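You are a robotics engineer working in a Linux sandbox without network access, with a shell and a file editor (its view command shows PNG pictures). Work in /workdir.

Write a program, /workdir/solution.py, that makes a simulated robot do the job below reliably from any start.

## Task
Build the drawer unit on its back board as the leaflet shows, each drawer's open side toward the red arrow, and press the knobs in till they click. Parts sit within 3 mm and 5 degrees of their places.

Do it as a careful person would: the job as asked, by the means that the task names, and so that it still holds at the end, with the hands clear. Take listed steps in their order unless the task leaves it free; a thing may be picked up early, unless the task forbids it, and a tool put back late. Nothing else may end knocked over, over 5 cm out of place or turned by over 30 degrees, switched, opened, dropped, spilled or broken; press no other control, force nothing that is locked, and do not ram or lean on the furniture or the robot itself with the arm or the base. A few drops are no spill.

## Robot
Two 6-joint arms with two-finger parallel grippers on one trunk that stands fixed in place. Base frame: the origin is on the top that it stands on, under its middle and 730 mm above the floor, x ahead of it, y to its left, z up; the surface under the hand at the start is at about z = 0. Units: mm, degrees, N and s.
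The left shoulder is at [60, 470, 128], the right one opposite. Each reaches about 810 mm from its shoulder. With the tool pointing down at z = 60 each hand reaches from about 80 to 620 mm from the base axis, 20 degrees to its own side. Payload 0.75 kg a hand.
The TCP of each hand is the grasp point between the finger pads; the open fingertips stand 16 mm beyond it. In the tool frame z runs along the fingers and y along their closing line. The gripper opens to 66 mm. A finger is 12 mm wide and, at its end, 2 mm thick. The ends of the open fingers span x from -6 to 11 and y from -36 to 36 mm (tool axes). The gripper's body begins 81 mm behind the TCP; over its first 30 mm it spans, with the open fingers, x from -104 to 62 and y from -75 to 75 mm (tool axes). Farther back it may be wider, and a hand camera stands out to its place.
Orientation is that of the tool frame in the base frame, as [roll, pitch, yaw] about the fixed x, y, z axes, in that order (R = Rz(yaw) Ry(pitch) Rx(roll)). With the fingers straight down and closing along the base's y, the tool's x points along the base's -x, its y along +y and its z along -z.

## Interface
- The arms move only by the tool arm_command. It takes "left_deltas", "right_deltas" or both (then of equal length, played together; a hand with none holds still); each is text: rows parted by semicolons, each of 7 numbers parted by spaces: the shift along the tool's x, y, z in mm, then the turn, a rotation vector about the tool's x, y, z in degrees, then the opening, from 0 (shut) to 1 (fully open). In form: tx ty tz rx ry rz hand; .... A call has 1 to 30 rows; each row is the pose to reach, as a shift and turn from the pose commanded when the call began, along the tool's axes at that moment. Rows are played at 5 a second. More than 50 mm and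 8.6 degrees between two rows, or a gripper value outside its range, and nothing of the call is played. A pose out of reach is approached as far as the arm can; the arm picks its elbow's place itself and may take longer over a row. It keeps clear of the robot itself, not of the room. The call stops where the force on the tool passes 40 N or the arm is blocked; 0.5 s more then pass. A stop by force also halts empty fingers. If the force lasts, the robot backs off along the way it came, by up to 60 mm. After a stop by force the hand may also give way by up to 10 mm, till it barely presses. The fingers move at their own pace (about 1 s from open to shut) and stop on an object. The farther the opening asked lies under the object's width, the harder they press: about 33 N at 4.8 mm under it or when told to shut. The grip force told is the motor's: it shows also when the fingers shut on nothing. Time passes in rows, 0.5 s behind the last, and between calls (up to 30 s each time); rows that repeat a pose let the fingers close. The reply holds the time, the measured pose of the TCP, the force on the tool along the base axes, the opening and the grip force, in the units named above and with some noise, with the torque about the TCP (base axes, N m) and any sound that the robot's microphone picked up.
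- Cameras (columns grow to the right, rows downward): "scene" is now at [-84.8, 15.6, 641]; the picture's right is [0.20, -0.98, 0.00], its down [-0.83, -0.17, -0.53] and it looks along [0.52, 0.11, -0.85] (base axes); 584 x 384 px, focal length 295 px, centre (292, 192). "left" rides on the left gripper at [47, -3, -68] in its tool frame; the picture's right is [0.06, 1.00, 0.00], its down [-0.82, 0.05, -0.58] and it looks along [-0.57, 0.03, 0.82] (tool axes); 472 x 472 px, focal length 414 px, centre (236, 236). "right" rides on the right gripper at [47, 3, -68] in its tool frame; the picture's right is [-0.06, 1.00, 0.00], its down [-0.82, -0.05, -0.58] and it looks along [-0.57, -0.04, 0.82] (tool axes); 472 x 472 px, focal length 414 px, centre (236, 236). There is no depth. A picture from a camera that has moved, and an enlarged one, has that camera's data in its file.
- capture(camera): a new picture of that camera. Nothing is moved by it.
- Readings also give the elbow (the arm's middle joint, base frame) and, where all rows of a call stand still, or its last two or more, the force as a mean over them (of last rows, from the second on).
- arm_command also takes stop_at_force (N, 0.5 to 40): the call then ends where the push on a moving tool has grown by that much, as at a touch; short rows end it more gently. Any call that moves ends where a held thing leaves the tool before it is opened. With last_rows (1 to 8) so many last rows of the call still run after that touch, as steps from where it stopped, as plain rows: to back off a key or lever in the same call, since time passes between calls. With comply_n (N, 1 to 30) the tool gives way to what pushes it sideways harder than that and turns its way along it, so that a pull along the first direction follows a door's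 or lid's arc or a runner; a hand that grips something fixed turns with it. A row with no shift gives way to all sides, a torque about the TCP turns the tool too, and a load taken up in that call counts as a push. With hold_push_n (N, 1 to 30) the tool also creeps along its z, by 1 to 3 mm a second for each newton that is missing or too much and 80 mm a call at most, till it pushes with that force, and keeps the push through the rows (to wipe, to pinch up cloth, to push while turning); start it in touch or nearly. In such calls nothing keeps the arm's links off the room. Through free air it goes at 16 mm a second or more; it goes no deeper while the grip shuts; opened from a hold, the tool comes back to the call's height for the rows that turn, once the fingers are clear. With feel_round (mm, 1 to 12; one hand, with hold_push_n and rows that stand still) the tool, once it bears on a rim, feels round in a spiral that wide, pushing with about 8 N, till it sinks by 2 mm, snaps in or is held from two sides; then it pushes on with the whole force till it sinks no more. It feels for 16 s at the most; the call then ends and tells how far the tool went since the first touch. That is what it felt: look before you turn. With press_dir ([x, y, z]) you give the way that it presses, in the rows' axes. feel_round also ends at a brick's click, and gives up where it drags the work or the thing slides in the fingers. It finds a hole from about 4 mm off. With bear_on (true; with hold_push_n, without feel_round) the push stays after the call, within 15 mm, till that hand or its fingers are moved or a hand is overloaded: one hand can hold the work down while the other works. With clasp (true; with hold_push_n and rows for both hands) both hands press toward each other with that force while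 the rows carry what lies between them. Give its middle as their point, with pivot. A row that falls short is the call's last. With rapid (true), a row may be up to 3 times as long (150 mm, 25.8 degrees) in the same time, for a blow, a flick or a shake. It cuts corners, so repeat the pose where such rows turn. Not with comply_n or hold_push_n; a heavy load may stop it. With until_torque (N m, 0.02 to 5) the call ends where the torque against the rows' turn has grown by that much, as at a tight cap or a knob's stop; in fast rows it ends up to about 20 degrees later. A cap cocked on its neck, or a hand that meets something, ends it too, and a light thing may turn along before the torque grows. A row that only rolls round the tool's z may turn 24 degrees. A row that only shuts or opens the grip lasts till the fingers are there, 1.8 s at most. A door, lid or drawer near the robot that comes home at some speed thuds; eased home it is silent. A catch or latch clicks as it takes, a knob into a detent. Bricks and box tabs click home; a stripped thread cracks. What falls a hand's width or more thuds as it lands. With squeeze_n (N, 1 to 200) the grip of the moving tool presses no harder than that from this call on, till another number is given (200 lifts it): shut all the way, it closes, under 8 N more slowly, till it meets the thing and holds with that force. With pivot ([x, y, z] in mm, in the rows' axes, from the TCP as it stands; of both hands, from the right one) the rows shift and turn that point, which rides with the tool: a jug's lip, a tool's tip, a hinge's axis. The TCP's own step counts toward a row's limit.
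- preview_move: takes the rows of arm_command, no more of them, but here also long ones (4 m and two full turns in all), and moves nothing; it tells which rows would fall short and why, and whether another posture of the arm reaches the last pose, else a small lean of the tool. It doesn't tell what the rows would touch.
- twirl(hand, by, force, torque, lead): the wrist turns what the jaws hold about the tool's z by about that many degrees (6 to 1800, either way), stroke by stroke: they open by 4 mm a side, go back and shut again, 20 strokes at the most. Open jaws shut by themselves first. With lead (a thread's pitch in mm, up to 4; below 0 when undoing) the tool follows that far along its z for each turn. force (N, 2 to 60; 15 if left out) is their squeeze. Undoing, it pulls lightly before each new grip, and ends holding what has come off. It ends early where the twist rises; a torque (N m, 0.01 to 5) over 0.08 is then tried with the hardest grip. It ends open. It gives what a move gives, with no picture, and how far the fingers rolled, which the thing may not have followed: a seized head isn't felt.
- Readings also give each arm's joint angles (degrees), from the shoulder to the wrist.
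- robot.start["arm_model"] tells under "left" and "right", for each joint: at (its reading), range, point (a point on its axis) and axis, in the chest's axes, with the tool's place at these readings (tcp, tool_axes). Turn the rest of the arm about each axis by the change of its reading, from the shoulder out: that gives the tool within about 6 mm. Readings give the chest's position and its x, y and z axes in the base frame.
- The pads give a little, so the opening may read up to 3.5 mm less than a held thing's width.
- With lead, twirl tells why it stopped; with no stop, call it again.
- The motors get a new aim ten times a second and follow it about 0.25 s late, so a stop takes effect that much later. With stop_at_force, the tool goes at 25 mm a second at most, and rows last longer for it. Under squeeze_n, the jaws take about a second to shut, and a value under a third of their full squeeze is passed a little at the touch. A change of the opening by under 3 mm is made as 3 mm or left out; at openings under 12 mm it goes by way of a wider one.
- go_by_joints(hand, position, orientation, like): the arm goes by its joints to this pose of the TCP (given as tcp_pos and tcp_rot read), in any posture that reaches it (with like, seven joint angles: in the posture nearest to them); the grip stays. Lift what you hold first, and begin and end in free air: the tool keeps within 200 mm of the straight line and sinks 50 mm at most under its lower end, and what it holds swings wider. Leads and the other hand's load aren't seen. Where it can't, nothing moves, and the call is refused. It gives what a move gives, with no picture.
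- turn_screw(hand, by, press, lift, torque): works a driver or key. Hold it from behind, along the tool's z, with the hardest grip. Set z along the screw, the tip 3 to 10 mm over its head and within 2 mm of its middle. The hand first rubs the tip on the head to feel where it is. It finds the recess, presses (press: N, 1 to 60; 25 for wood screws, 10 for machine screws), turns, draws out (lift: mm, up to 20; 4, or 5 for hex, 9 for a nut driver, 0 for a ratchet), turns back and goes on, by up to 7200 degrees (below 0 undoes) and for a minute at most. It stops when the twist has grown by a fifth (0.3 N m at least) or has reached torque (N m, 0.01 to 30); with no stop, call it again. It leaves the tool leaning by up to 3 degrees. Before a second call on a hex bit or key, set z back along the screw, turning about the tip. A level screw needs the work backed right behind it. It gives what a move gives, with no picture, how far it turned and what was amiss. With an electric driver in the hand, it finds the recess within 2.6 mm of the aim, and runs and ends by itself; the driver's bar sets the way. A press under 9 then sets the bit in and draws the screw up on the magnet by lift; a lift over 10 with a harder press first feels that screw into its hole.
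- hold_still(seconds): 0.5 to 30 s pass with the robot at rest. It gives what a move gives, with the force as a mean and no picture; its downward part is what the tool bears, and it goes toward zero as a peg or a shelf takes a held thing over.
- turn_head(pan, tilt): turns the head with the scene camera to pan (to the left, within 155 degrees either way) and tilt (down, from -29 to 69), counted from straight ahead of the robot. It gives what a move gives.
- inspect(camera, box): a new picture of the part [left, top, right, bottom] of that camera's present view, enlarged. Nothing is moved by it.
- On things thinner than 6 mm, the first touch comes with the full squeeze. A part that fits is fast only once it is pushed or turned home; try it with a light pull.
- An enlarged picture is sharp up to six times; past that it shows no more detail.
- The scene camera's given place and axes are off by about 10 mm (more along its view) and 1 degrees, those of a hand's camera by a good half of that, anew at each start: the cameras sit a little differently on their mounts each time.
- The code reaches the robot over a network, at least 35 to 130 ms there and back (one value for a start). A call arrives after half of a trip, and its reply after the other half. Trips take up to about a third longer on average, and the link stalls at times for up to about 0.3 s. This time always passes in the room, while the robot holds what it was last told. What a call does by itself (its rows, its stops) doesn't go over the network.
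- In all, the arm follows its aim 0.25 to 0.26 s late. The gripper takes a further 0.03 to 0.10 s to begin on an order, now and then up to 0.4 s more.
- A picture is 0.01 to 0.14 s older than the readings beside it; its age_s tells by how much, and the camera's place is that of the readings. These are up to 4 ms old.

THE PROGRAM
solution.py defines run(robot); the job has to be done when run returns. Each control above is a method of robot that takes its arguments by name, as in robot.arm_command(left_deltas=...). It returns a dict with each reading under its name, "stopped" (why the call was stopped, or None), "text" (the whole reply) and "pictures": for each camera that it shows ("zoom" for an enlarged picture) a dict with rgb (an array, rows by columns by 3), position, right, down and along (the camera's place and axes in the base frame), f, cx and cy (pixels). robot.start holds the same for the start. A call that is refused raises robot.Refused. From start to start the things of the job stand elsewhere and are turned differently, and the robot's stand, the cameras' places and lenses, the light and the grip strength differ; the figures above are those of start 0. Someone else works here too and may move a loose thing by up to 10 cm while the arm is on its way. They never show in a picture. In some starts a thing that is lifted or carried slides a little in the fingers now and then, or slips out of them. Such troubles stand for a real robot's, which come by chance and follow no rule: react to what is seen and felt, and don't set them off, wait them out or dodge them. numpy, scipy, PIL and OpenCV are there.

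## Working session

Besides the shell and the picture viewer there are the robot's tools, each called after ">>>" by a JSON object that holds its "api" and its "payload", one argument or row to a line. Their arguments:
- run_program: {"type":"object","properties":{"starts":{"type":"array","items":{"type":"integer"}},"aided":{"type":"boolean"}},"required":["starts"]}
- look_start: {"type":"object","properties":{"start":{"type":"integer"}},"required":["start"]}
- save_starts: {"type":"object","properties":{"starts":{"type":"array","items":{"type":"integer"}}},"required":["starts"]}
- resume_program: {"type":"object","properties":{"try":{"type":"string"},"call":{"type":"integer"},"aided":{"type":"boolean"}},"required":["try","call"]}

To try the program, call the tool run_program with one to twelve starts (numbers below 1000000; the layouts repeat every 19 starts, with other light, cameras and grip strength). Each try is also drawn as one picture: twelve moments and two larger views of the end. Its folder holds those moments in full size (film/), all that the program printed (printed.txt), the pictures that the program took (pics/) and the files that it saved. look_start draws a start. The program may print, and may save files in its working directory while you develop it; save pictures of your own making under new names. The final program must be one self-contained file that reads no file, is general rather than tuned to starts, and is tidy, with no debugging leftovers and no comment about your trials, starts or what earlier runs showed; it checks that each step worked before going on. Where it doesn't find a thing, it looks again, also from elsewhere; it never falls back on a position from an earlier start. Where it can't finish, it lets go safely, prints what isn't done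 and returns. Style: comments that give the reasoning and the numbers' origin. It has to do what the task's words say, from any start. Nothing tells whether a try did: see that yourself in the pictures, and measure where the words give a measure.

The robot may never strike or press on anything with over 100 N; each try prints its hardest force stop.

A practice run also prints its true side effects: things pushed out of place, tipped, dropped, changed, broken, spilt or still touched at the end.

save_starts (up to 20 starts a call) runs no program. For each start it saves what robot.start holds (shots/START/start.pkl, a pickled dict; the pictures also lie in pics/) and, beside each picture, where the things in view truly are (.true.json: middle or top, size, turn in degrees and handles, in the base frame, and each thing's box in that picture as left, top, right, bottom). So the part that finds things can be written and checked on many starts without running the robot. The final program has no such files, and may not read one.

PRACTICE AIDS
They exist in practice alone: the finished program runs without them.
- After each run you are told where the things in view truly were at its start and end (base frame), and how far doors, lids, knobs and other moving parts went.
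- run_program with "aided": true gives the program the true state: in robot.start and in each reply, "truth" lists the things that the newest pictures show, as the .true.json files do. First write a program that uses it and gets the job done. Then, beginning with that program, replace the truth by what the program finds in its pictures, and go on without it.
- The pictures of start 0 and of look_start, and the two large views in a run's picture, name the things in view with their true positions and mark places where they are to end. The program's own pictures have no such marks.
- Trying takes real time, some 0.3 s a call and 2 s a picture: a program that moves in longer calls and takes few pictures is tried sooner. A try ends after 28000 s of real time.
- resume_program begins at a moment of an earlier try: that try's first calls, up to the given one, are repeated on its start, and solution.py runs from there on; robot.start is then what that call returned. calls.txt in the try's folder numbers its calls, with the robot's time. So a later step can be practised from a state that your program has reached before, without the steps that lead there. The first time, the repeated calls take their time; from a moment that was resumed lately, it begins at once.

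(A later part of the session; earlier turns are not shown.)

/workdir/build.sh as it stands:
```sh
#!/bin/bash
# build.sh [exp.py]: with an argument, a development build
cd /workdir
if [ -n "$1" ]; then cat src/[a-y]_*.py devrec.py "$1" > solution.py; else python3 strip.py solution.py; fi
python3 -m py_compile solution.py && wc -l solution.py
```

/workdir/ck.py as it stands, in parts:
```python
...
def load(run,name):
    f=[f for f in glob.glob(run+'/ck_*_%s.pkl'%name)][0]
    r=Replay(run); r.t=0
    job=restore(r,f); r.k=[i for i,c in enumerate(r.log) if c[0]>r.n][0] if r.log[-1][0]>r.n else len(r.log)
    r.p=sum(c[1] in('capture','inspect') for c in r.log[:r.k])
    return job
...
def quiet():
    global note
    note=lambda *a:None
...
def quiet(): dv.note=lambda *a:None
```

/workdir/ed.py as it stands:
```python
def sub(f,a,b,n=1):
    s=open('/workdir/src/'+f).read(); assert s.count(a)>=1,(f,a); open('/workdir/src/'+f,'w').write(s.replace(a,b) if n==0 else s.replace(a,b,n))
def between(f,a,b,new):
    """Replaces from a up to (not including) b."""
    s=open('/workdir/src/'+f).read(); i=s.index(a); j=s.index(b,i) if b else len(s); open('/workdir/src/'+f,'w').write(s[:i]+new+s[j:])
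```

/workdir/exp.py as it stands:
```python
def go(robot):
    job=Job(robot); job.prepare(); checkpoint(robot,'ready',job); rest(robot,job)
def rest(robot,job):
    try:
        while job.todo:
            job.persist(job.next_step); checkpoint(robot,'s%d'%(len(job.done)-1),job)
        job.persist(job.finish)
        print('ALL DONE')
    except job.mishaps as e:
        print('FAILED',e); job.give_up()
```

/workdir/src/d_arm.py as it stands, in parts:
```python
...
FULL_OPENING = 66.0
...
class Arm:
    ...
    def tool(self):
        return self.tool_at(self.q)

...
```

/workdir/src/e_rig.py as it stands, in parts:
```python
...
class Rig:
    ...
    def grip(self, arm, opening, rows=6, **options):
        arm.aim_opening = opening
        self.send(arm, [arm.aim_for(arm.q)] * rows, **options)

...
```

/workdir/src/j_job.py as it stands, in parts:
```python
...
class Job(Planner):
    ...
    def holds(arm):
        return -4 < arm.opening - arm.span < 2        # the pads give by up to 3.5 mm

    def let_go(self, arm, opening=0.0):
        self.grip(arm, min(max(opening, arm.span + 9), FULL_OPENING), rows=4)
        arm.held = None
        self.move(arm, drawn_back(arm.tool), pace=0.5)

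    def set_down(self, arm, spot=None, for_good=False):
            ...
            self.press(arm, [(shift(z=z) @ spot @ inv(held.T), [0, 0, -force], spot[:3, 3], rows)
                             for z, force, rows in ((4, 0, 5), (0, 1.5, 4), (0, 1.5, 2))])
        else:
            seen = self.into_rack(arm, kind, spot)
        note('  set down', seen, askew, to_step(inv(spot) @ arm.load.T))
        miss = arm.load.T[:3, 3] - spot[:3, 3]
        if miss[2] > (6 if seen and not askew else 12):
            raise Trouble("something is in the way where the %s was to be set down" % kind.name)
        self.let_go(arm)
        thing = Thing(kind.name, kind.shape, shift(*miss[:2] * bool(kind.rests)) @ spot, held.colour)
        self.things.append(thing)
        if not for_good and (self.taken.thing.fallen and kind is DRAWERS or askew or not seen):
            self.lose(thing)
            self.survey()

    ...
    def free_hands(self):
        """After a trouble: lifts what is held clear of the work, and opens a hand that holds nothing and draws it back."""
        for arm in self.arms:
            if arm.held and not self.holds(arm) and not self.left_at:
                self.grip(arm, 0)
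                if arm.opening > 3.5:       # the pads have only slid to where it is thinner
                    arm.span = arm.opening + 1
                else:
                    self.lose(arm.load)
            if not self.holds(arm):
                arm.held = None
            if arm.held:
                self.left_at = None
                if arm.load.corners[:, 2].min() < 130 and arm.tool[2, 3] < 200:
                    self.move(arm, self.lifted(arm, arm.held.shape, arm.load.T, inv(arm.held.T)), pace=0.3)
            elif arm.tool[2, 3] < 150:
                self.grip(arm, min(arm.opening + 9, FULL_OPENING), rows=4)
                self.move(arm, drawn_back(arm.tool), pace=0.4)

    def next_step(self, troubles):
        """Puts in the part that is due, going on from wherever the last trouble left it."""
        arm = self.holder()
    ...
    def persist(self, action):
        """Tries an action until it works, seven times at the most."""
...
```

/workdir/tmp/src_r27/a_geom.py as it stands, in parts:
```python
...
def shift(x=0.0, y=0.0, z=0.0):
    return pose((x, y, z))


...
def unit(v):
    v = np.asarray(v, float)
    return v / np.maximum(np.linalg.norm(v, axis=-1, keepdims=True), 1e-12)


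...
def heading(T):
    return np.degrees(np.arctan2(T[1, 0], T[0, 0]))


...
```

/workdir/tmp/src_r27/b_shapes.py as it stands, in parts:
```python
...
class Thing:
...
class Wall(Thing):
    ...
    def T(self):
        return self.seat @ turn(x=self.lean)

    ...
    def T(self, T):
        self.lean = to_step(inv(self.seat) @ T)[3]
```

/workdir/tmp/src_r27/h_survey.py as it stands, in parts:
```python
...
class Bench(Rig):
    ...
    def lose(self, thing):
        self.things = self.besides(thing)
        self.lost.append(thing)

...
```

```bash
cd /workdir; export OMP_NUM_THREADS=1 OPENBLAS_NUM_THREADS=1; cat > t35.py <<'EOF'
from ck import *
quiet()
job=load('runs/027_start69','s4'); me=job.measure
def measure(arm,loose=(),**k):
    r=me(arm,loose,**k); T=job.unit.T; print(job.robot.log[job.robot.k-1][0],r,T[:2,3],round(heading(T),1),[round(float(w.lean),1) for w in job.walls],arm.tool[:3,3],arm.force); return r
job.measure=measure; job.robot.n=0
job.persist(job.next_step)
EOF
SRC=tmp/src_r27 python3 t35.py
```

```text
201 True [274.69 247.64] 149.7 [0.0, 0.4] [248.39 487.41 122.89] [-2.  -1.9 -3.6]
207 True [274.69 247.64] 149.7 [0.0, 0.4] [248.37 489.27 185.51] [ 0.4  0.5 -2.2]
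210 True [274.62 247.59] 149.7 [-0.0, 0.4] [258.36 257.51 189.66] [-4.   2.7 -4.3]
213 True [274.61 247.59] 149.7 [-0.1, 0.4] [261.04 256.79 170.83] [-2.   1.2 -2.8]
216 True [274.6 247.6] 149.7 [-0.1, 0.4] [260.39 257.66 169.65] [-4.6  5.4 -4.5]
219 True [274.57 247.48] 149.7 [-0.0, 0.5] [260.33 254.02 159.13] [ 8.3 -9.4  1.8]
222 True [274.8  247.45] 149.7 [-0.0, 0.4] [250.23 265.85 148.86] [ 3.7 -2.4  4.8]
225 True [274.82 247.32] 149.7 [0.1, 0.3] [250.94 266.6  126.46] [-1.8 -1.   6.8]
230 True [276.87 245.2 ] 149.6 [0.1, 0.2] [252.8  264.32 122.17] [-0.1 -0.4 21.7]
234 True [278.45 243.81] 149.6 [0.1, 0.3] [254.19 262.84 122.05] [ 3.8 -0.4 19.9]
238 True [280.57 241.79] 149.6 [0.1, 0.4] [255.81 260.81 122.24] [ 1.5 -1.1 19.4]
242 True [283.01 239.73] 149.6 [0.1, 0.4] [257.43 258.93 122.37] [ 2.7 -1.  17.6]
247 True [283.01 239.73] 149.6 [0.1, 0.4] [248.19 488.05 187.57] [ 3.2 -0.3  1.2]
250 True [283.03 239.78] 149.6 [-0.0, 0.5] [267.67 247.42 192.63] [-7.   6.9 -5.9]
253 True [283.03 239.77] 149.6 [-0.0, 0.5] [270.17 247.83 173.89] [-2.3  3.6 -3.7]
256 True [282.97 239.81] 149.6 [-0.1, 0.6] [268.55 247.85 172.54] [-4.9  3.8 -4.1]
259 True [282.98 239.74] 149.6 [-0.1, 0.5] [269.1  246.05 161.42] [ 8.5 -7.6  2.7]
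262 True [283.83 238.74] 149.7 [0.1, 0.4] [258.53 258.48 152.6 ] [ 0.8 -0.9  4.8]
265 True [283.81 238.57] 149.7 [0.1, 0.3] [260.06 258.1  127.4 ] [ 0.2 -0.7  7.2]
270 True [285.59 236.67] 149.7 [0.1, 0.3] [261.46 255.79 122.2 ] [ 4.6 -1.  20.2]
274 True [287.68 234.65] 149.7 [0.1, 0.3] [263.2  253.67 121.95] [-0.4  1.5 19. ]
278 True [290.15 232.08] 149.7 [0.2, 0.2] [264.67 251.67 122.05] [-0.4  2.  16.3]
282 True [292.12 229.85] 149.7 [0.1, 0.3] [266.58 249.74 122.19] [ 2.1  2.4 15.5]
287 True [292.12 229.85] 149.7 [0.1, 0.3] [247.77 488.11 187.83] [-0.4  1.4 -0.1]
290 True [292.18 229.98] 149.7 [0.1, 0.4] [252.03 253.35 192.62] [-0.3 -0.4 -0.2]
293 True [292.21 229.96] 149.7 [0.1, 0.4] [252.78 252.62 173.56] [-0.9  2.9 -4. ]
296 True [292.22 229.96] 149.7 [0.1, 0.3] [251.97 253.17 172.2 ] [-2.7  3.6 -4.7]
299 True [292.22 229.95] 149.7 [0.2, 0.3] [252.53 252.85 172.1 ] [-0.7  0.3 -3.4]
302 True [292.23 229.95] 149.7 [0.2, 0.4] [252.92 253.62 170.17] [-0.2  0.8 -1.9]
305 True [292.15 229.92] 149.7 [0.1, 0.4] [252.17 252.14 160.96] [-6.   6.9 -4.3]
308 True [292.09 229.93] 149.7 [0.0, 0.4] [268.24 249.17 153.13] [-0.2 -0.8  5.9]
311 True [292.19 229.77] 149.7 [0.1, 0.4] [268.62 249.47 127.87] [-0.3  1.2  6.2]
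316 True [294.26 228.16] 149.6 [0.1, 0.3] [270.2  247.39 121.86] [ 3.6  1.8 17. ]
320 True [295.96 225.95] 149.6 [0.1, 0.2] [271.66 245.33 121.91] [ 0.9  0.1 17.4]
324 True [297.81 224.03] 149.6 [0.1, 0.1] [273.16 243.68 121.78] [ 0.4  1.7 12.1]
328 True [300.12 221.53] 149.6 [0.1, 0.1] [275.   241.44 122.52] [ 1.6  2.1 11.3]
333 True [300.12 221.53] 149.6 [0.1, 0.1] [249.63 486.58 187.57] [-1.3 -0.9 -2.2]
336 True [300.13 221.76] 149.6 [0.1, 0.3] [258.03 243.73 194.9 ] [-1.   3.  -3.2]
339 True [300.15 221.75] 149.6 [0.1, 0.2] [259.51 244.37 177.71] [-0.7  2.3 -1.9]
342 True [300.15 221.76] 149.6 [0.1, 0.2] [260.65 243.93 175.33] [-1.   1.8 -2.8]
345 True [300.15 221.76] 149.6 [0.1, 0.2] [261.06 244.59 174.81] [-0.6  0.5 -0.6]
348 True [300.14 221.76] 149.6 [0.1, 0.3] [261.09 244.48 173.16] [-1.6  1.7 -2.9]
351 True [300.03 221.68] 149.6 [0.1, 0.3] [260.72 243.16 162.76] [-6.1  7.3 -2.8]
354 True [300.46 221.36] 149.5 [0.5, -0.1] [276.94 241.6  154.06] [ 1.9  1.3 10.1]
359 True [300.46 221.36] 149.5 [0.5, -0.1] [247.68 487.09 187.43] [ 1.1 -1.   0.3]
362 True [300.49 221.42] 149.6 [0.5, -0.1] [285.07 229.7  192.15] [-3.   2.9 -3.7]
365 True [300.41 221.47] 149.6 [0.4, -0.0] [286.71 230.25 172.54] [-2.1  2.3 -2.7]
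368 True [300.39 221.5 ] 149.6 [0.4, 0.0] [286.67 229.93 171.31] [ 1.4 -0.9  0. ]
371 True [300.36 221.52] 149.6 [0.4, 0.0] [285.95 231.15 170.64] [-2.7  3.2 -4. ]
374 True [300.29 221.4 ] 149.6 [0.3, 0.0] [285.52 227.51 159.95] [10.  -8.2  3.7]
377 True [301.52 220.44] 149.6 [0.4, -0.1] [276.12 240.14 149.17] [ 3.4 -5.1  5.1]
380 True [301.42 220.27] 149.6 [0.2, 0.1] [276.76 239.54 126.81] [-0.5 -0.6  7.1]
385 True [303.12 218.47] 149.6 [0.3, 0.0] [277.65 237.78 118.07] [0.8 0.3 5.7]
389 True [303.68 217.63] 149.7 [0.1, 0.1] [278.11 236.45 111.93] [-1.   1.2  2.9]
393 True [304.  217.6] 149.7 [0.4, -0.2] [278.45 239.57 159.15] [-1.2  0.4 -1.3]
```

```bash
cd /workdir; python3 - <<'EOF'
from ed import *
between('j_job.py',"            if arm.held and not self.holds(arm) and not self.left_at:","            if arm.held:\n                self.left_at = None","""            if arm.held:
                self.grip(arm, 0)       # after a slip the fingers may still be on their way
            if arm.held and not self.holds(arm) and not self.left_at:
                if arm.opening > 3.5:       # the pads have only slid to where it is thinner
                    arm.span = arm.opening + 1
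                else:
                    self.lose(arm.load)
            if not self.holds(arm):
                arm.held = None
""")
sub('j_job.py',"""        self.grip(arm, min(max(opening, arm.span + 9), FULL_OPENING), rows=4)
        arm.held = None
""","""        arm.held = None
        self.grip(arm, min(max(opening, arm.span + 9), FULL_OPENING), rows=4)
""")
EOF
grep -n "def free_hands" -A24 src/j_job.py
./build.sh exp.py; rm -rf tmp/src_r31; cp -r src tmp/src_r31
```

```text
442:    def free_hands(self):
443-        """After a trouble: lifts what is held clear of the work, and opens a hand that holds nothing and draws it back."""
444-        for arm in self.arms:
445-            if arm.held:
446-                self.grip(arm, 0)       # after a slip the fingers may still be on their way
447-            if arm.held and not self.holds(arm) and not self.left_at:
448-                if arm.opening > 3.5:       # the pads have only slid to where it is thinner
449-                    arm.span = arm.opening + 1
450-                else:
451-                    self.lose(arm.load)
452-            if not self.holds(arm):
453-                arm.held = None
454-            if arm.held:
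455-                self.left_at = None
456-                if arm.load.corners[:, 2].min() < 130 and arm.tool[2, 3] < 200:
457-                    self.move(arm, self.lifted(arm, arm.held.shape, arm.load.T, inv(arm.held.T)), pace=0.3)
458-            elif arm.tool[2, 3] < 150:
459-                self.grip(arm, min(arm.opening + 9, FULL_OPENING), rows=4)
460-                self.move(arm, drawn_back(arm.tool), pace=0.4)
461-
462-    def next_step(self, troubles):
463-        """Puts in the part that is due, going on from wherever the last trouble left it."""
464-        arm = self.holder()
465-        if arm and (troubles > 1 or self.taken.spot is not None):       # it goes better with a fresh hold
466-            self.mistrust[arm.side, id(self.taken.grip)] += 15
2659 solution.py
```

```bash
cd /workdir; python3 - <<'EOF'
from ed import *
sub('j_job.py',"""        self.let_go(arm)
        thing = Thing(kind.name, kind.shape, shift(*miss[:2] * bool(kind.rests)) @ spot, held.colour)
        self.things.append(thing)
""","""        thing = Thing(kind.name, kind.shape, shift(*miss[:2] * bool(kind.rests)) @ spot, held.colour)
        self.things.append(thing)
        self.let_go(arm)
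""")
EOF
./build.sh exp.py; rm -rf tmp/src_r31; cp -r src tmp/src_r31
```

```text
2659 solution.py
```

>>> {"api": "run_program", "payload": {
  "starts": [57,58,61,63,64,65,67,68,70,71,72,75]
}}

```text
start 57: the program ran to its end; ended at 1426 s after 755 calls; force stops 0; side effects: none; picture: runs/031_start57/film.png
truly, at the start (base frame, mm): grooved back board middle [241.0, 149.0, 9.0], turned -15.0 degrees; short divider middle [207.0, 385.0, 46.0], turned -90.0 degrees; short divider middle [248.0, 385.0, 46.0], turned -90.0 degrees; long divider middle [289.0, 385.0, 46.0], turned -90.0 degrees; cross board middle [330.0, 385.0, 50.0], turned -90.0 degrees; cross board middle [371.0, 385.0, 50.0], turned -90.0 degrees; side board middle [412.0, 385.0, 50.0], turned -90.0 degrees; side board middle [453.0, 385.0, 50.0], turned -90.0 degrees; pale drawer middle [155.0, -26.0, 44.0], turned -102.0 degrees; dark drawer middle [170.0, -136.0, 44.0], turned -119.0 degrees; pale drawer middle [301.0, -169.0, 44.0], turned -86.0 degrees; dark drawer middle [274.0, -24.0, 44.0], turned -114.0 degrees; pale drawer middle [434.0, 46.0, 44.0], turned -83.0 degrees; dark drawer middle [425.0, -52.0, 44.0], turned -55.0 degrees; brass knob middle [210.0, -215.0, 23.0], turned 90.0 degrees; brass knob middle [220.0, -264.0, 9.0], turned 30.0 degrees
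truly, at the end (base frame, mm): grooved back board middle [242.0, 147.0, 9.0], turned -15.0 degrees; short divider middle [208.0, 142.0, 56.0], turned 75.0 degrees; short divider middle [270.0, 126.0, 56.0], turned 75.0 degrees; long divider middle [239.0, 134.0, 56.0], turned -15.0 degrees; cross board middle [253.0, 190.0, 52.0], turned 165.0 degrees; cross board middle [224.0, 79.0, 52.0], turned -15.0 degrees; side board middle [143.0, 159.0, 52.0], turned -105.0 degrees; side board middle [334.0, 109.0, 52.0], turned 75.0 degrees; pale drawer middle [169.0, 124.0, 62.0], turned -14.0 degrees; dark drawer middle [308.0, 145.0, 62.0], turned -15.0 degrees; pale drawer middle [294.0, 92.0, 62.0], turned -15.0 degrees; dark drawer middle [184.0, 177.0, 62.0], turned -15.0 degrees; pale drawer middle [246.0, 161.0, 62.0], turned -14.0 degrees; dark drawer middle [232.0, 108.0, 62.0], turned -15.0 degrees; brass knob middle [168.0, 119.0, 112.0], turned 44.0 degrees; brass knob middle [231.0, 103.0, 112.0], turned -83.0 degrees
ALL DONE
real 3824 sim 1425 calls 755

start 58: the program ran to its end; ended at 1755 s after 824 calls; force stops 0; side effects: none; picture: runs/031_start58/film.png
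truly, at the start (base frame, mm): grooved back board middle [235.0, 129.0, 9.0], turned -173.0 degrees; short divider middle [207.0, 385.0, 46.0], turned -90.0 degrees; short divider middle [248.0, 385.0, 46.0], turned -90.0 degrees; long divider middle [289.0, 385.0, 46.0], turned -90.0 degrees; cross board middle [330.0, 385.0, 50.0], turned -90.0 degrees; cross board middle [371.0, 385.0, 50.0], turned -90.0 degrees; side board middle [412.0, 385.0, 50.0], turned -90.0 degrees; side board middle [453.0, 385.0, 50.0], turned -90.0 degrees; pale drawer middle [212.0, -47.0, 44.0], turned -94.0 degrees; dark drawer middle [135.0, -109.0, 44.0], turned -101.0 degrees; pale drawer middle [262.0, -151.0, 44.0], turned -121.0 degrees; dark drawer middle [300.0, -36.0, 44.0], turned -55.0 degrees; pale drawer middle [435.0, 23.0, 44.0], turned -76.0 degrees; dark drawer middle [463.0, -159.0, 44.0], turned -96.0 degrees; brass knob middle [169.0, -244.0, 9.0], turned -54.0 degrees; brass knob middle [165.0, -281.0, 9.0], turned 92.0 degrees
truly, at the end (base frame, mm): grooved back board middle [247.0, 149.0, 9.0], turned -173.0 degrees; short divider middle [278.0, 165.0, 56.0], turned -83.0 degrees; short divider middle [214.0, 157.0, 56.0], turned -84.0 degrees; long divider middle [246.0, 161.0, 56.0], turned -173.0 degrees; cross board middle [252.0, 105.0, 52.0], turned 7.0 degrees; cross board middle [239.0, 218.0, 52.0], turned -173.0 degrees; side board middle [344.0, 173.0, 52.0], turned 97.0 degrees; side board middle [147.0, 149.0, 52.0], turned -83.0 degrees; pale drawer middle [249.0, 134.0, 62.0], turned -173.0 degrees; dark drawer middle [313.0, 143.0, 62.0], turned -173.0 degrees; pale drawer middle [179.0, 180.0, 62.0], turned -173.0 degrees; dark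 drawer middle [243.0, 187.0, 62.0], turned -173.0 degrees; pale drawer middle [306.0, 196.0, 62.0], turned -173.0 degrees; dark drawer middle [185.0, 126.0, 62.0], turned -173.0 degrees; brass knob middle [242.0, 192.0, 112.0], turned 49.0 degrees; brass knob middle [306.0, 201.0, 112.0], turned -96.0 degrees
ALL DONE
real 4436 sim 1754 calls 824

start 61: the program ran to its end; ended at 1726 s after 864 calls; force stops 0; side effects: none; picture: runs/031_start61/film.png
truly, at the start (base frame, mm): grooved back board middle [295.0, 89.0, 9.0], turned -173.0 degrees; short divider middle [207.0, 335.0, 46.0], turned -90.0 degrees; short divider middle [248.0, 335.0, 46.0], turned -90.0 degrees; long divider middle [289.0, 335.0, 46.0], turned -90.0 degrees; cross board middle [330.0, 335.0, 50.0], turned -90.0 degrees; cross board middle [371.0, 335.0, 50.0], turned -90.0 degrees; side board middle [412.0, 335.0, 50.0], turned -90.0 degrees; side board middle [453.0, 335.0, 50.0], turned -90.0 degrees; pale drawer middle [121.0, -80.0, 44.0], turned -117.0 degrees; dark drawer middle [175.0, -204.0, 44.0], turned -93.0 degrees; pale drawer middle [322.0, -219.0, 44.0], turned -85.0 degrees; dark drawer middle [298.0, -89.0, 44.0], turned -64.0 degrees; pale drawer middle [406.0, -75.0, 44.0], turned -94.0 degrees; dark drawer middle [407.0, -178.0, 44.0], turned -97.0 degrees; brass knob middle [152.0, -302.0, 9.0], turned 153.0 degrees; brass knob middle [291.0, -326.0, 9.0], turned -51.0 degrees
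truly, at the end (base frame, mm): grooved back board middle [287.0, 110.0, 9.0], turned -172.0 degrees; short divider middle [317.0, 127.0, 56.0], turned -82.0 degrees; short divider middle [253.0, 118.0, 56.0], turned -83.0 degrees; long divider middle [285.0, 122.0, 56.0], turned -172.0 degrees; cross board middle [292.0, 66.0, 52.0], turned 8.0 degrees; cross board middle [277.0, 179.0, 52.0], turned -172.0 degrees; side board middle [187.0, 109.0, 52.0], turned -82.0 degrees; side board middle [383.0, 136.0, 52.0], turned 98.0 degrees; pale drawer middle [218.0, 140.0, 62.0], turned -173.0 degrees; dark drawer middle [225.0, 86.0, 62.0], turned -172.0 degrees; pale drawer middle [344.0, 158.0, 62.0], turned -172.0 degrees; dark drawer middle [352.0, 105.0, 62.0], turned -173.0 degrees; pale drawer middle [288.0, 96.0, 62.0], turned -171.0 degrees; dark drawer middle [281.0, 150.0, 62.0], turned -172.0 degrees; brass knob middle [351.0, 110.0, 112.0], turned -141.0 degrees; brass knob middle [344.0, 163.0, 112.0], turned 1.0 degrees
ALL DONE
real 4649 sim 1725 calls 864

start 63: the program ran to its end; ended at 1742 s after 822 calls; force stops 0; side effects: none; picture: runs/031_start63/film.png
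truly, at the start (base frame, mm): grooved back board middle [281.0, 117.0, 9.0], turned -4.0 degrees; short divider middle [207.0, 335.0, 46.0], turned -90.0 degrees; short divider middle [248.0, 335.0, 46.0], turned -90.0 degrees; long divider middle [289.0, 335.0, 46.0], turned -90.0 degrees; cross board middle [330.0, 335.0, 50.0], turned -90.0 degrees; cross board middle [371.0, 335.0, 50.0], turned -90.0 degrees; side board middle [412.0, 335.0, 50.0], turned -90.0 degrees; side board middle [453.0, 335.0, 50.0], turned -90.0 degrees; pale drawer middle [203.0, -82.0, 44.0], turned -76.0 degrees; dark drawer middle [112.0, -100.0, 44.0], turned -99.0 degrees; pale drawer middle [322.0, -188.0, 44.0], turned -76.0 degrees; dark drawer middle [307.0, -38.0, 44.0], turned -99.0 degrees; pale drawer middle [417.0, -43.0, 44.0], turned 51.0 degrees; dark drawer middle [529.0, -135.0, 44.0], turned -107.0 degrees; brass knob middle [173.0, -293.0, 9.0], turned 68.0 degrees; brass knob middle [178.0, -336.0, 9.0], turned 175.0 degrees
truly, at the end (base frame, mm): grooved back board middle [280.0, 123.0, 9.0], turned -3.0 degrees; short divider middle [246.0, 113.0, 56.0], turned 87.0 degrees; short divider middle [310.0, 110.0, 56.0], turned 87.0 degrees; long divider middle [278.0, 111.0, 56.0], turned -3.0 degrees; cross board middle [281.0, 168.0, 52.0], turned 177.0 degrees; cross board middle [275.0, 54.0, 52.0], turned -3.0 degrees; side board middle [180.0, 117.0, 52.0], turned -93.0 degrees; side board middle [378.0, 106.0, 52.0], turned 87.0 degrees; pale drawer middle [341.0, 81.0, 62.0], turned -3.0 degrees; dark drawer middle [277.0, 84.0, 62.0], turned -3.0 degrees; pale drawer middle [280.0, 138.0, 62.0], turned -3.0 degrees; dark drawer middle [216.0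, 142.0, 62.0], turned -3.0 degrees; pale drawer middle [213.0, 89.0, 62.0], turned -3.0 degrees; dark drawer middle [344.0, 134.0, 62.0], turned -3.0 degrees; brass knob middle [343.0, 129.0, 112.0], turned -100.0 degrees; brass knob middle [212.0, 84.0, 112.0], turned -65.0 degrees
ALL DONE
real 4868 sim 1741 calls 822

start 64: the program ran to its end; ended at 1549 s after 770 calls; force stops 0; side effects: none; picture: runs/031_start64/film.png
truly, at the start (base frame, mm): grooved back board middle [318.0, 129.0, 9.0], turned -93.0 degrees; short divider middle [207.0, 385.0, 46.0], turned -90.0 degrees; short divider middle [248.0, 385.0, 46.0], turned -90.0 degrees; long divider middle [289.0, 385.0, 46.0], turned -90.0 degrees; cross board middle [330.0, 385.0, 50.0], turned -90.0 degrees; cross board middle [371.0, 385.0, 50.0], turned -90.0 degrees; side board middle [412.0, 385.0, 50.0], turned -90.0 degrees; side board middle [453.0, 385.0, 50.0], turned -90.0 degrees; pale drawer middle [168.0, 64.0, 44.0], turned -94.0 degrees; dark drawer middle [176.0, -92.0, 44.0], turned -109.0 degrees; pale drawer middle [335.0, -156.0, 44.0], turned 59.0 degrees; dark drawer middle [269.0, -58.0, 44.0], turned -113.0 degrees; pale drawer middle [375.0, -53.0, 44.0], turned -105.0 degrees; dark drawer middle [469.0, -147.0, 44.0], turned -92.0 degrees; brass knob middle [210.0, -215.0, 23.0], turned 90.0 degrees; brass knob middle [215.0, -290.0, 9.0], turned -114.0 degrees
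truly, at the end (base frame, mm): grooved back board middle [318.0, 128.0, 9.0], turned -93.0 degrees; short divider middle [308.0, 160.0, 56.0], turned -2.0 degrees; short divider middle [305.0, 97.0, 56.0], turned -2.0 degrees; long divider middle [306.0, 129.0, 56.0], turned -93.0 degrees; cross board middle [363.0, 126.0, 52.0], turned 87.0 degrees; cross board middle [249.0, 131.0, 52.0], turned -93.0 degrees; side board middle [310.0, 228.0, 52.0], turned 177.0 degrees; side board middle [301.0, 30.0, 52.0], turned -2.0 degrees; pale drawer middle [333.0, 128.0, 62.0], turned -92.0 degrees; dark drawer middle [331.0, 64.0, 62.0], turned -93.0 degrees; pale drawer middle [275.0, 67.0, 62.0], turned -92.0 degrees; dark drawer middle [336.0, 191.0, 62.0], turned -93.0 degrees; pale drawer middle [281.0, 193.0, 62.0], turned -92.0 degrees; dark drawer middle [279.0, 130.0, 62.0], turned -92.0 degrees; brass knob middle [331.0, 191.0, 112.0], turned 30.0 degrees; brass knob middle [326.0, 64.0, 112.0], turned -92.0 degrees
ALL DONE
real 4257 sim 1548 calls 770

start 65: the program ran to its end; ended at 1551 s after 778 calls; force stops 0; side effects: none; picture: runs/031_start65/film.png
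truly, at the start (base frame, mm): grooved back board middle [252.0, 132.0, 9.0], turned 6.0 degrees; short divider middle [207.0, 385.0, 46.0], turned -90.0 degrees; short divider middle [248.0, 385.0, 46.0], turned -90.0 degrees; long divider middle [289.0, 385.0, 46.0], turned -90.0 degrees; cross board middle [330.0, 385.0, 50.0], turned -90.0 degrees; cross board middle [371.0, 385.0, 50.0], turned -90.0 degrees; side board middle [412.0, 385.0, 50.0], turned -90.0 degrees; side board middle [453.0, 385.0, 50.0], turned -90.0 degrees; pale drawer middle [166.0, -57.0, 44.0], turned -85.0 degrees; dark drawer middle [209.0, -146.0, 44.0], turned -117.0 degrees; pale drawer middle [317.0, -153.0, 44.0], turned -119.0 degrees; dark drawer middle [240.0, -24.0, 44.0], turned -91.0 degrees; pale drawer middle [362.0, -51.0, 44.0], turned -111.0 degrees; dark drawer middle [413.0, -153.0, 44.0], turned -88.0 degrees; brass knob middle [137.0, -272.0, 9.0], turned 132.0 degrees; brass knob middle [175.0, -271.0, 9.0], turned -155.0 degrees
truly, at the end (base frame, mm): grooved back board middle [270.0, 135.0, 9.0], turned 7.0 degrees; short divider middle [239.0, 120.0, 56.0], turned -83.0 degrees; short divider middle [302.0, 127.0, 56.0], turned -83.0 degrees; long divider middle [271.0, 124.0, 56.0], turned 7.0 degrees; cross board middle [264.0, 180.0, 52.0], turned -173.0 degrees; cross board middle [278.0, 67.0, 52.0], turned 7.0 degrees; side board middle [173.0, 112.0, 52.0], turned -83.0 degrees; side board middle [369.0, 135.0, 52.0], turned 97.0 degrees; pale drawer middle [338.0, 105.0, 62.0], turned 7.0 degrees; dark drawer middle [331.0, 158.0, 62.0], turned 7.0 degrees; pale drawer middle [210.0, 89.0, 62.0], turned 7.0 degrees; dark drawer middle [204.0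, 143.0, 62.0], turned 7.0 degrees; pale drawer middle [267.0, 151.0, 62.0], turned 7.0 degrees; dark drawer middle [274.0, 96.0, 62.0], turned 7.0 degrees; brass knob middle [274.0, 91.0, 112.0], turned -84.0 degrees; brass knob middle [211.0, 84.0, 112.0], turned -74.0 degrees
ALL DONE
real 4267 sim 1550 calls 778

start 67: the program ran to its end; ended at 1541 s after 771 calls; force stops 0; side effects: none; picture: runs/031_start67/film.png
truly, at the start (base frame, mm): grooved back board middle [222.0, 91.0, 9.0], turned -12.0 degrees; short divider middle [207.0, 335.0, 46.0], turned -90.0 degrees; short divider middle [248.0, 335.0, 46.0], turned -90.0 degrees; long divider middle [289.0, 335.0, 46.0], turned -90.0 degrees; cross board middle [330.0, 335.0, 50.0], turned -90.0 degrees; cross board middle [371.0, 335.0, 50.0], turned -90.0 degrees; side board middle [412.0, 335.0, 50.0], turned -90.0 degrees; side board middle [453.0, 335.0, 50.0], turned -90.0 degrees; pale drawer middle [160.0, -81.0, 44.0], turned -83.0 degrees; dark drawer middle [139.0, -199.0, 44.0], turned -103.0 degrees; pale drawer middle [226.0, -191.0, 44.0], turned -59.0 degrees; dark drawer middle [291.0, -96.0, 44.0], turned -120.0 degrees; pale drawer middle [395.0, -81.0, 44.0], turned -81.0 degrees; dark drawer middle [415.0, -179.0, 44.0], turned -99.0 degrees; brass knob middle [210.0, -265.0, 23.0], turned 90.0 degrees; brass knob middle [219.0, -306.0, 9.0], turned 46.0 degrees
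truly, at the end (base frame, mm): grooved back board middle [260.0, 88.0, 9.0], turned -27.0 degrees; short divider middle [226.0, 92.0, 56.0], turned 63.0 degrees; short divider middle [282.0, 63.0, 56.0], turned 63.0 degrees; long divider middle [254.0, 78.0, 56.0], turned -27.0 degrees; cross board middle [280.0, 128.0, 52.0], turned 153.0 degrees; cross board middle [228.0, 26.0, 52.0], turned -27.0 degrees; side board middle [342.0, 32.0, 52.0], turned 63.0 degrees; side board middle [166.0, 122.0, 52.0], turned -117.0 degrees; pale drawer middle [299.0, 25.0, 62.0], turned -27.0 degrees; dark drawer middle [242.0, 54.0, 62.0], turned -27.0 degrees; pale drawer middle [184.0, 83.0, 62.0], turned -27.0 degrees; dark drawer middle [324.0, 72.0, 62.0], turned -27.0 degrees; pale drawer middle [266.0, 102.0, 62.0], turned -27.0 degrees; dark drawer middle [209.0, 131.0, 62.0], turned -27.0 degrees; brass knob middle [321.0, 68.0, 112.0], turned -31.0 degrees; brass knob middle [296.0, 20.0, 112.0], turned -97.0 degrees
ALL DONE
real 4906 sim 1539 calls 771

start 68: the program ran to its end; ended at 1592 s after 804 calls; force stops 0; side effects: none; picture: runs/031_start68/film.png
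truly, at the start (base frame, mm): grooved back board middle [275.0, 127.0, 9.0], turned -92.0 degrees; short divider middle [207.0, 385.0, 46.0], turned -90.0 degrees; short divider middle [248.0, 385.0, 46.0], turned -90.0 degrees; long divider middle [289.0, 385.0, 46.0], turned -90.0 degrees; cross board middle [330.0, 385.0, 50.0], turned -90.0 degrees; cross board middle [371.0, 385.0, 50.0], turned -90.0 degrees; side board middle [412.0, 385.0, 50.0], turned -90.0 degrees; side board middle [453.0, 385.0, 50.0], turned -90.0 degrees; pale drawer middle [218.0, -58.0, 44.0], turned -92.0 degrees; dark drawer middle [119.0, -101.0, 44.0], turned -109.0 degrees; pale drawer middle [309.0, -141.0, 44.0], turned -69.0 degrees; dark drawer middle [305.0, -41.0, 44.0], turned -100.0 degrees; pale drawer middle [393.0, -51.0, 44.0], turned -75.0 degrees; dark drawer middle [409.0, -166.0, 44.0], turned -88.0 degrees; brass knob middle [210.0, -215.0, 23.0], turned 90.0 degrees; brass knob middle [180.0, -292.0, 9.0], turned -57.0 degrees
truly, at the end (base frame, mm): grooved back board middle [272.0, 134.0, 9.0], turned -91.0 degrees; short divider middle [260.0, 166.0, 56.0], turned -1.0 degrees; short divider middle [259.0, 102.0, 56.0], turned -1.0 degrees; long divider middle [259.0, 134.0, 56.0], turned -91.0 degrees; cross board middle [317.0, 133.0, 52.0], turned 89.0 degrees; cross board middle [203.0, 135.0, 52.0], turned -91.0 degrees; side board middle [261.0, 233.0, 52.0], turned 179.0 degrees; side board middle [258.0, 35.0, 52.0], turned -1.0 degrees; pale drawer middle [286.0, 133.0, 62.0], turned -91.0 degrees; dark drawer middle [232.0, 134.0, 62.0], turned -91.0 degrees; pale drawer middle [231.0, 70.0, 62.0], turned -91.0 degrees; dark drawer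 middle [287.0, 198.0, 62.0], turned -91.0 degrees; pale drawer middle [234.0, 199.0, 62.0], turned -91.0 degrees; dark drawer middle [285.0, 69.0, 62.0], turned -91.0 degrees; brass knob middle [282.0, 198.0, 112.0], turned 57.0 degrees; brass knob middle [227.0, 134.0, 112.0], turned -101.0 degrees
ALL DONE
real 4002 sim 1591 calls 804

start 70: the program ran to its end; ended at 1767 s after 728 calls; force stops 0; side effects: none; picture: runs/031_start70/film.png
truly, at the start (base frame, mm): grooved back board middle [257.0, 164.0, 9.0], turned 7.0 degrees; short divider middle [207.0, 385.0, 46.0], turned -90.0 degrees; short divider middle [248.0, 385.0, 46.0], turned -90.0 degrees; long divider middle [289.0, 385.0, 46.0], turned -90.0 degrees; cross board middle [330.0, 385.0, 50.0], turned -90.0 degrees; cross board middle [371.0, 385.0, 50.0], turned -90.0 degrees; side board middle [412.0, 385.0, 50.0], turned -90.0 degrees; side board middle [453.0, 385.0, 50.0], turned -90.0 degrees; pale drawer middle [235.0, -38.0, 44.0], turned -74.0 degrees; dark drawer middle [175.0, -175.0, 44.0], turned 62.0 degrees; pale drawer middle [328.0, -135.0, 44.0], turned -82.0 degrees; dark drawer middle [326.0, -29.0, 44.0], turned -98.0 degrees; pale drawer middle [426.0, -39.0, 44.0], turned -97.0 degrees; dark drawer middle [450.0, -133.0, 44.0], turned -88.0 degrees; brass knob middle [155.0, -254.0, 9.0], turned 63.0 degrees; brass knob middle [201.0, -301.0, 9.0], turned 37.0 degrees
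truly, at the end (base frame, mm): grooved back board middle [257.0, 164.0, 9.0], turned 8.0 degrees; short divider middle [226.0, 148.0, 56.0], turned -83.0 degrees; short divider middle [290.0, 156.0, 56.0], turned -83.0 degrees; long divider middle [258.0, 152.0, 56.0], turned 7.0 degrees; cross board middle [251.0, 208.0, 52.0], turned -173.0 degrees; cross board middle [265.0, 95.0, 52.0], turned 8.0 degrees; side board middle [160.0, 139.0, 52.0], turned -82.0 degrees; side board middle [357.0, 165.0, 52.0], turned 98.0 degrees; pale drawer middle [254.0, 178.0, 62.0], turned 7.0 degrees; dark drawer middle [318.0, 187.0, 62.0], turned 7.0 degrees; pale drawer middle [198.0, 117.0, 62.0], turned 8.0 degrees; dark drawer middle [191.0, 171.0, 62.0], turned 8.0 degrees; pale drawer middle [324.0, 134.0, 62.0], turned 7.0 degrees; dark drawer middle [261.0, 125.0, 62.0], turned 7.0 degrees; brass knob middle [319.0, 182.0, 112.0], turned 18.0 degrees; brass knob middle [325.0, 129.0, 112.0], turned -33.0 degrees
ALL DONE
real 4592 sim 1766 calls 728

start 71: the program ran to its end; ended at 1646 s after 849 calls; force stops 0; side effects: none; picture: runs/031_start71/film.png
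truly, at the start (base frame, mm): grooved back board middle [186.0, 56.0, 9.0], turned 3.0 degrees; short divider middle [207.0, 335.0, 46.0], turned -90.0 degrees; short divider middle [248.0, 335.0, 46.0], turned -90.0 degrees; long divider middle [289.0, 335.0, 46.0], turned -90.0 degrees; cross board middle [330.0, 335.0, 50.0], turned -90.0 degrees; cross board middle [371.0, 335.0, 50.0], turned -90.0 degrees; side board middle [412.0, 335.0, 50.0], turned -90.0 degrees; side board middle [453.0, 335.0, 50.0], turned -90.0 degrees; pale drawer middle [215.0, -117.0, 44.0], turned -87.0 degrees; dark drawer middle [211.0, -207.0, 44.0], turned -84.0 degrees; pale drawer middle [307.0, -183.0, 44.0], turned -91.0 degrees; dark drawer middle [293.0, -100.0, 44.0], turned -73.0 degrees; pale drawer middle [383.0, -39.0, 44.0], turned -117.0 degrees; dark drawer middle [375.0, -175.0, 44.0], turned -89.0 degrees; brass knob middle [174.0, -281.0, 9.0], turned -132.0 degrees; brass knob middle [168.0, -322.0, 9.0], turned -7.0 degrees
truly, at the end (base frame, mm): grooved back board middle [275.0, 113.0, 9.0], turned 4.0 degrees; short divider middle [243.0, 99.0, 56.0], turned -85.0 degrees; short divider middle [308.0, 103.0, 56.0], turned -86.0 degrees; long divider middle [276.0, 101.0, 56.0], turned 4.0 degrees; cross board middle [271.0, 158.0, 52.0], turned -176.0 degrees; cross board middle [280.0, 44.0, 52.0], turned 4.0 degrees; side board middle [375.0, 108.0, 52.0], turned 94.0 degrees; side board middle [177.0, 93.0, 52.0], turned -86.0 degrees; pale drawer middle [273.0, 127.0, 62.0], turned 5.0 degrees; dark drawer middle [277.0, 74.0, 62.0], turned 4.0 degrees; pale drawer middle [213.0, 69.0, 62.0], turned 4.0 degrees; dark drawer middle [338.0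, 133.0, 62.0], turned 4.0 degrees; pale drawer middle [341.0, 78.0, 62.0], turned 4.0 degrees; dark drawer middle [209.0, 123.0, 62.0], turned 4.0 degrees; brass knob middle [342.0, 73.0, 112.0], turned -97.0 degrees; brass knob middle [278.0, 69.0, 112.0], turned -117.0 degrees
ALL DONE
real 4328 sim 1645 calls 849

start 72: the program ran to its end; ended at 1642 s after 770 calls; force stops 0; side effects: none; picture: runs/031_start72/film.png
truly, at the start (base frame, mm): grooved back board middle [274.0, 12.0, 9.0], turned -94.0 degrees; short divider middle [207.0, 285.0, 46.0], turned -90.0 degrees; short divider middle [248.0, 285.0, 46.0], turned -90.0 degrees; long divider middle [289.0, 285.0, 46.0], turned -90.0 degrees; cross board middle [330.0, 285.0, 50.0], turned -90.0 degrees; cross board middle [371.0, 285.0, 50.0], turned -90.0 degrees; side board middle [412.0, 285.0, 50.0], turned -90.0 degrees; side board middle [453.0, 285.0, 50.0], turned -90.0 degrees; pale drawer middle [107.0, -63.0, 44.0], turned -67.0 degrees; dark drawer middle [171.0, -234.0, 44.0], turned -76.0 degrees; pale drawer middle [344.0, -241.0, 44.0], turned -76.0 degrees; dark drawer middle [290.0, -156.0, 44.0], turned -96.0 degrees; pale drawer middle [431.0, -128.0, 44.0], turned -58.0 degrees; dark drawer middle [432.0, -240.0, 44.0], turned 162.0 degrees; brass knob middle [210.0, -315.0, 23.0], turned 90.0 degrees; brass knob middle [222.0, -363.0, 9.0], turned 61.0 degrees
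truly, at the end (base frame, mm): grooved back board middle [254.0, 52.0, 9.0], turned -92.0 degrees; short divider middle [240.0, 20.0, 56.0], turned -2.0 degrees; short divider middle [243.0, 84.0, 56.0], turned -2.0 degrees; long divider middle [242.0, 52.0, 56.0], turned -92.0 degrees; cross board middle [299.0, 50.0, 52.0], turned 87.0 degrees; cross board middle [184.0, 54.0, 52.0], turned -92.0 degrees; side board middle [237.0, -47.0, 52.0], turned -2.0 degrees; side board middle [246.0, 151.0, 52.0], turned 178.0 degrees; pale drawer middle [212.0, -12.0, 62.0], turned -93.0 degrees; dark drawer middle [214.0, 53.0, 62.0], turned -93.0 degrees; pale drawer middle [268.0, 51.0, 62.0], turned -92.0 degrees; dark drawer middle [271.0, 116.0, 62.0], turned -92.0 degrees; pale drawer middle [217.0, 116.0, 62.0], turned -92.0 degrees; dark drawer middle [266.0, -13.0, 62.0], turned -93.0 degrees; brass knob middle [266.0, 116.0, 112.0], turned -32.0 degrees; brass knob middle [207.0, -12.0, 112.0], turned 20.0 degrees
ALL DONE
real 4317 sim 1639 calls 770

start 75: the program ran to its end; ended at 1994 s after 989 calls; force stops 0; side effects: none; picture: runs/031_start75/film.png
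truly, at the start (base frame, mm): grooved back board middle [190.0, 159.0, 9.0], turned -168.0 degrees; short divider middle [207.0, 385.0, 46.0], turned -90.0 degrees; short divider middle [248.0, 385.0, 46.0], turned -90.0 degrees; long divider middle [289.0, 385.0, 46.0], turned -90.0 degrees; cross board middle [330.0, 385.0, 50.0], turned -90.0 degrees; cross board middle [371.0, 385.0, 50.0], turned -90.0 degrees; side board middle [412.0, 385.0, 50.0], turned -90.0 degrees; side board middle [453.0, 385.0, 50.0], turned -90.0 degrees; pale drawer middle [204.0, -25.0, 44.0], turned -94.0 degrees; dark drawer middle [203.0, -130.0, 44.0], turned -83.0 degrees; pale drawer middle [325.0, -151.0, 44.0], turned -65.0 degrees; dark drawer middle [372.0, 39.0, 44.0], turned -90.0 degrees; pale drawer middle [342.0, -56.0, 44.0], turned -78.0 degrees; dark drawer middle [450.0, -97.0, 44.0], turned -100.0 degrees; brass knob middle [173.0, -246.0, 9.0], turned -96.0 degrees; brass knob middle [250.0, -300.0, 9.0], turned 39.0 degrees
truly, at the end (base frame, mm): grooved back board middle [221.0, 187.0, 9.0], turned 165.0 degrees; short divider middle [255.0, 191.0, 56.0], turned -104.0 degrees; short divider middle [193.0, 207.0, 56.0], turned -105.0 degrees; cross board middle [210.0, 144.0, 52.0], turned -15.0 degrees; cross board middle [238.0, 255.0, 52.0], turned 165.0 degrees; side board middle [320.0, 174.0, 52.0], turned 75.0 degrees; side board middle [128.0, 224.0, 52.0], turned -105.0 degrees; pale drawer middle [217.0, 173.0, 62.0], turned 165.0 degrees; dark drawer middle [155.0, 190.0, 62.0], turned 165.0 degrees; pale drawer middle [168.0, 241.0, 62.0], turned 165.0 degrees; dark drawer middle [279.0, 157.0, 62.0], turned 165.0 degrees; pale drawer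 middle [292.0, 209.0, 62.0], turned 165.0 degrees; dark drawer middle [230.0, 225.0, 62.0], turned 165.0 degrees; brass knob middle [231.0, 230.0, 112.0], turned 39.0 degrees; brass knob middle [170.0, 246.0, 112.0], turned 32.0 degrees; brass knob middle [293.0, 213.0, 112.0], turned 35.0 degrees
ALL DONE
real 5030 sim 1992 calls 989
```

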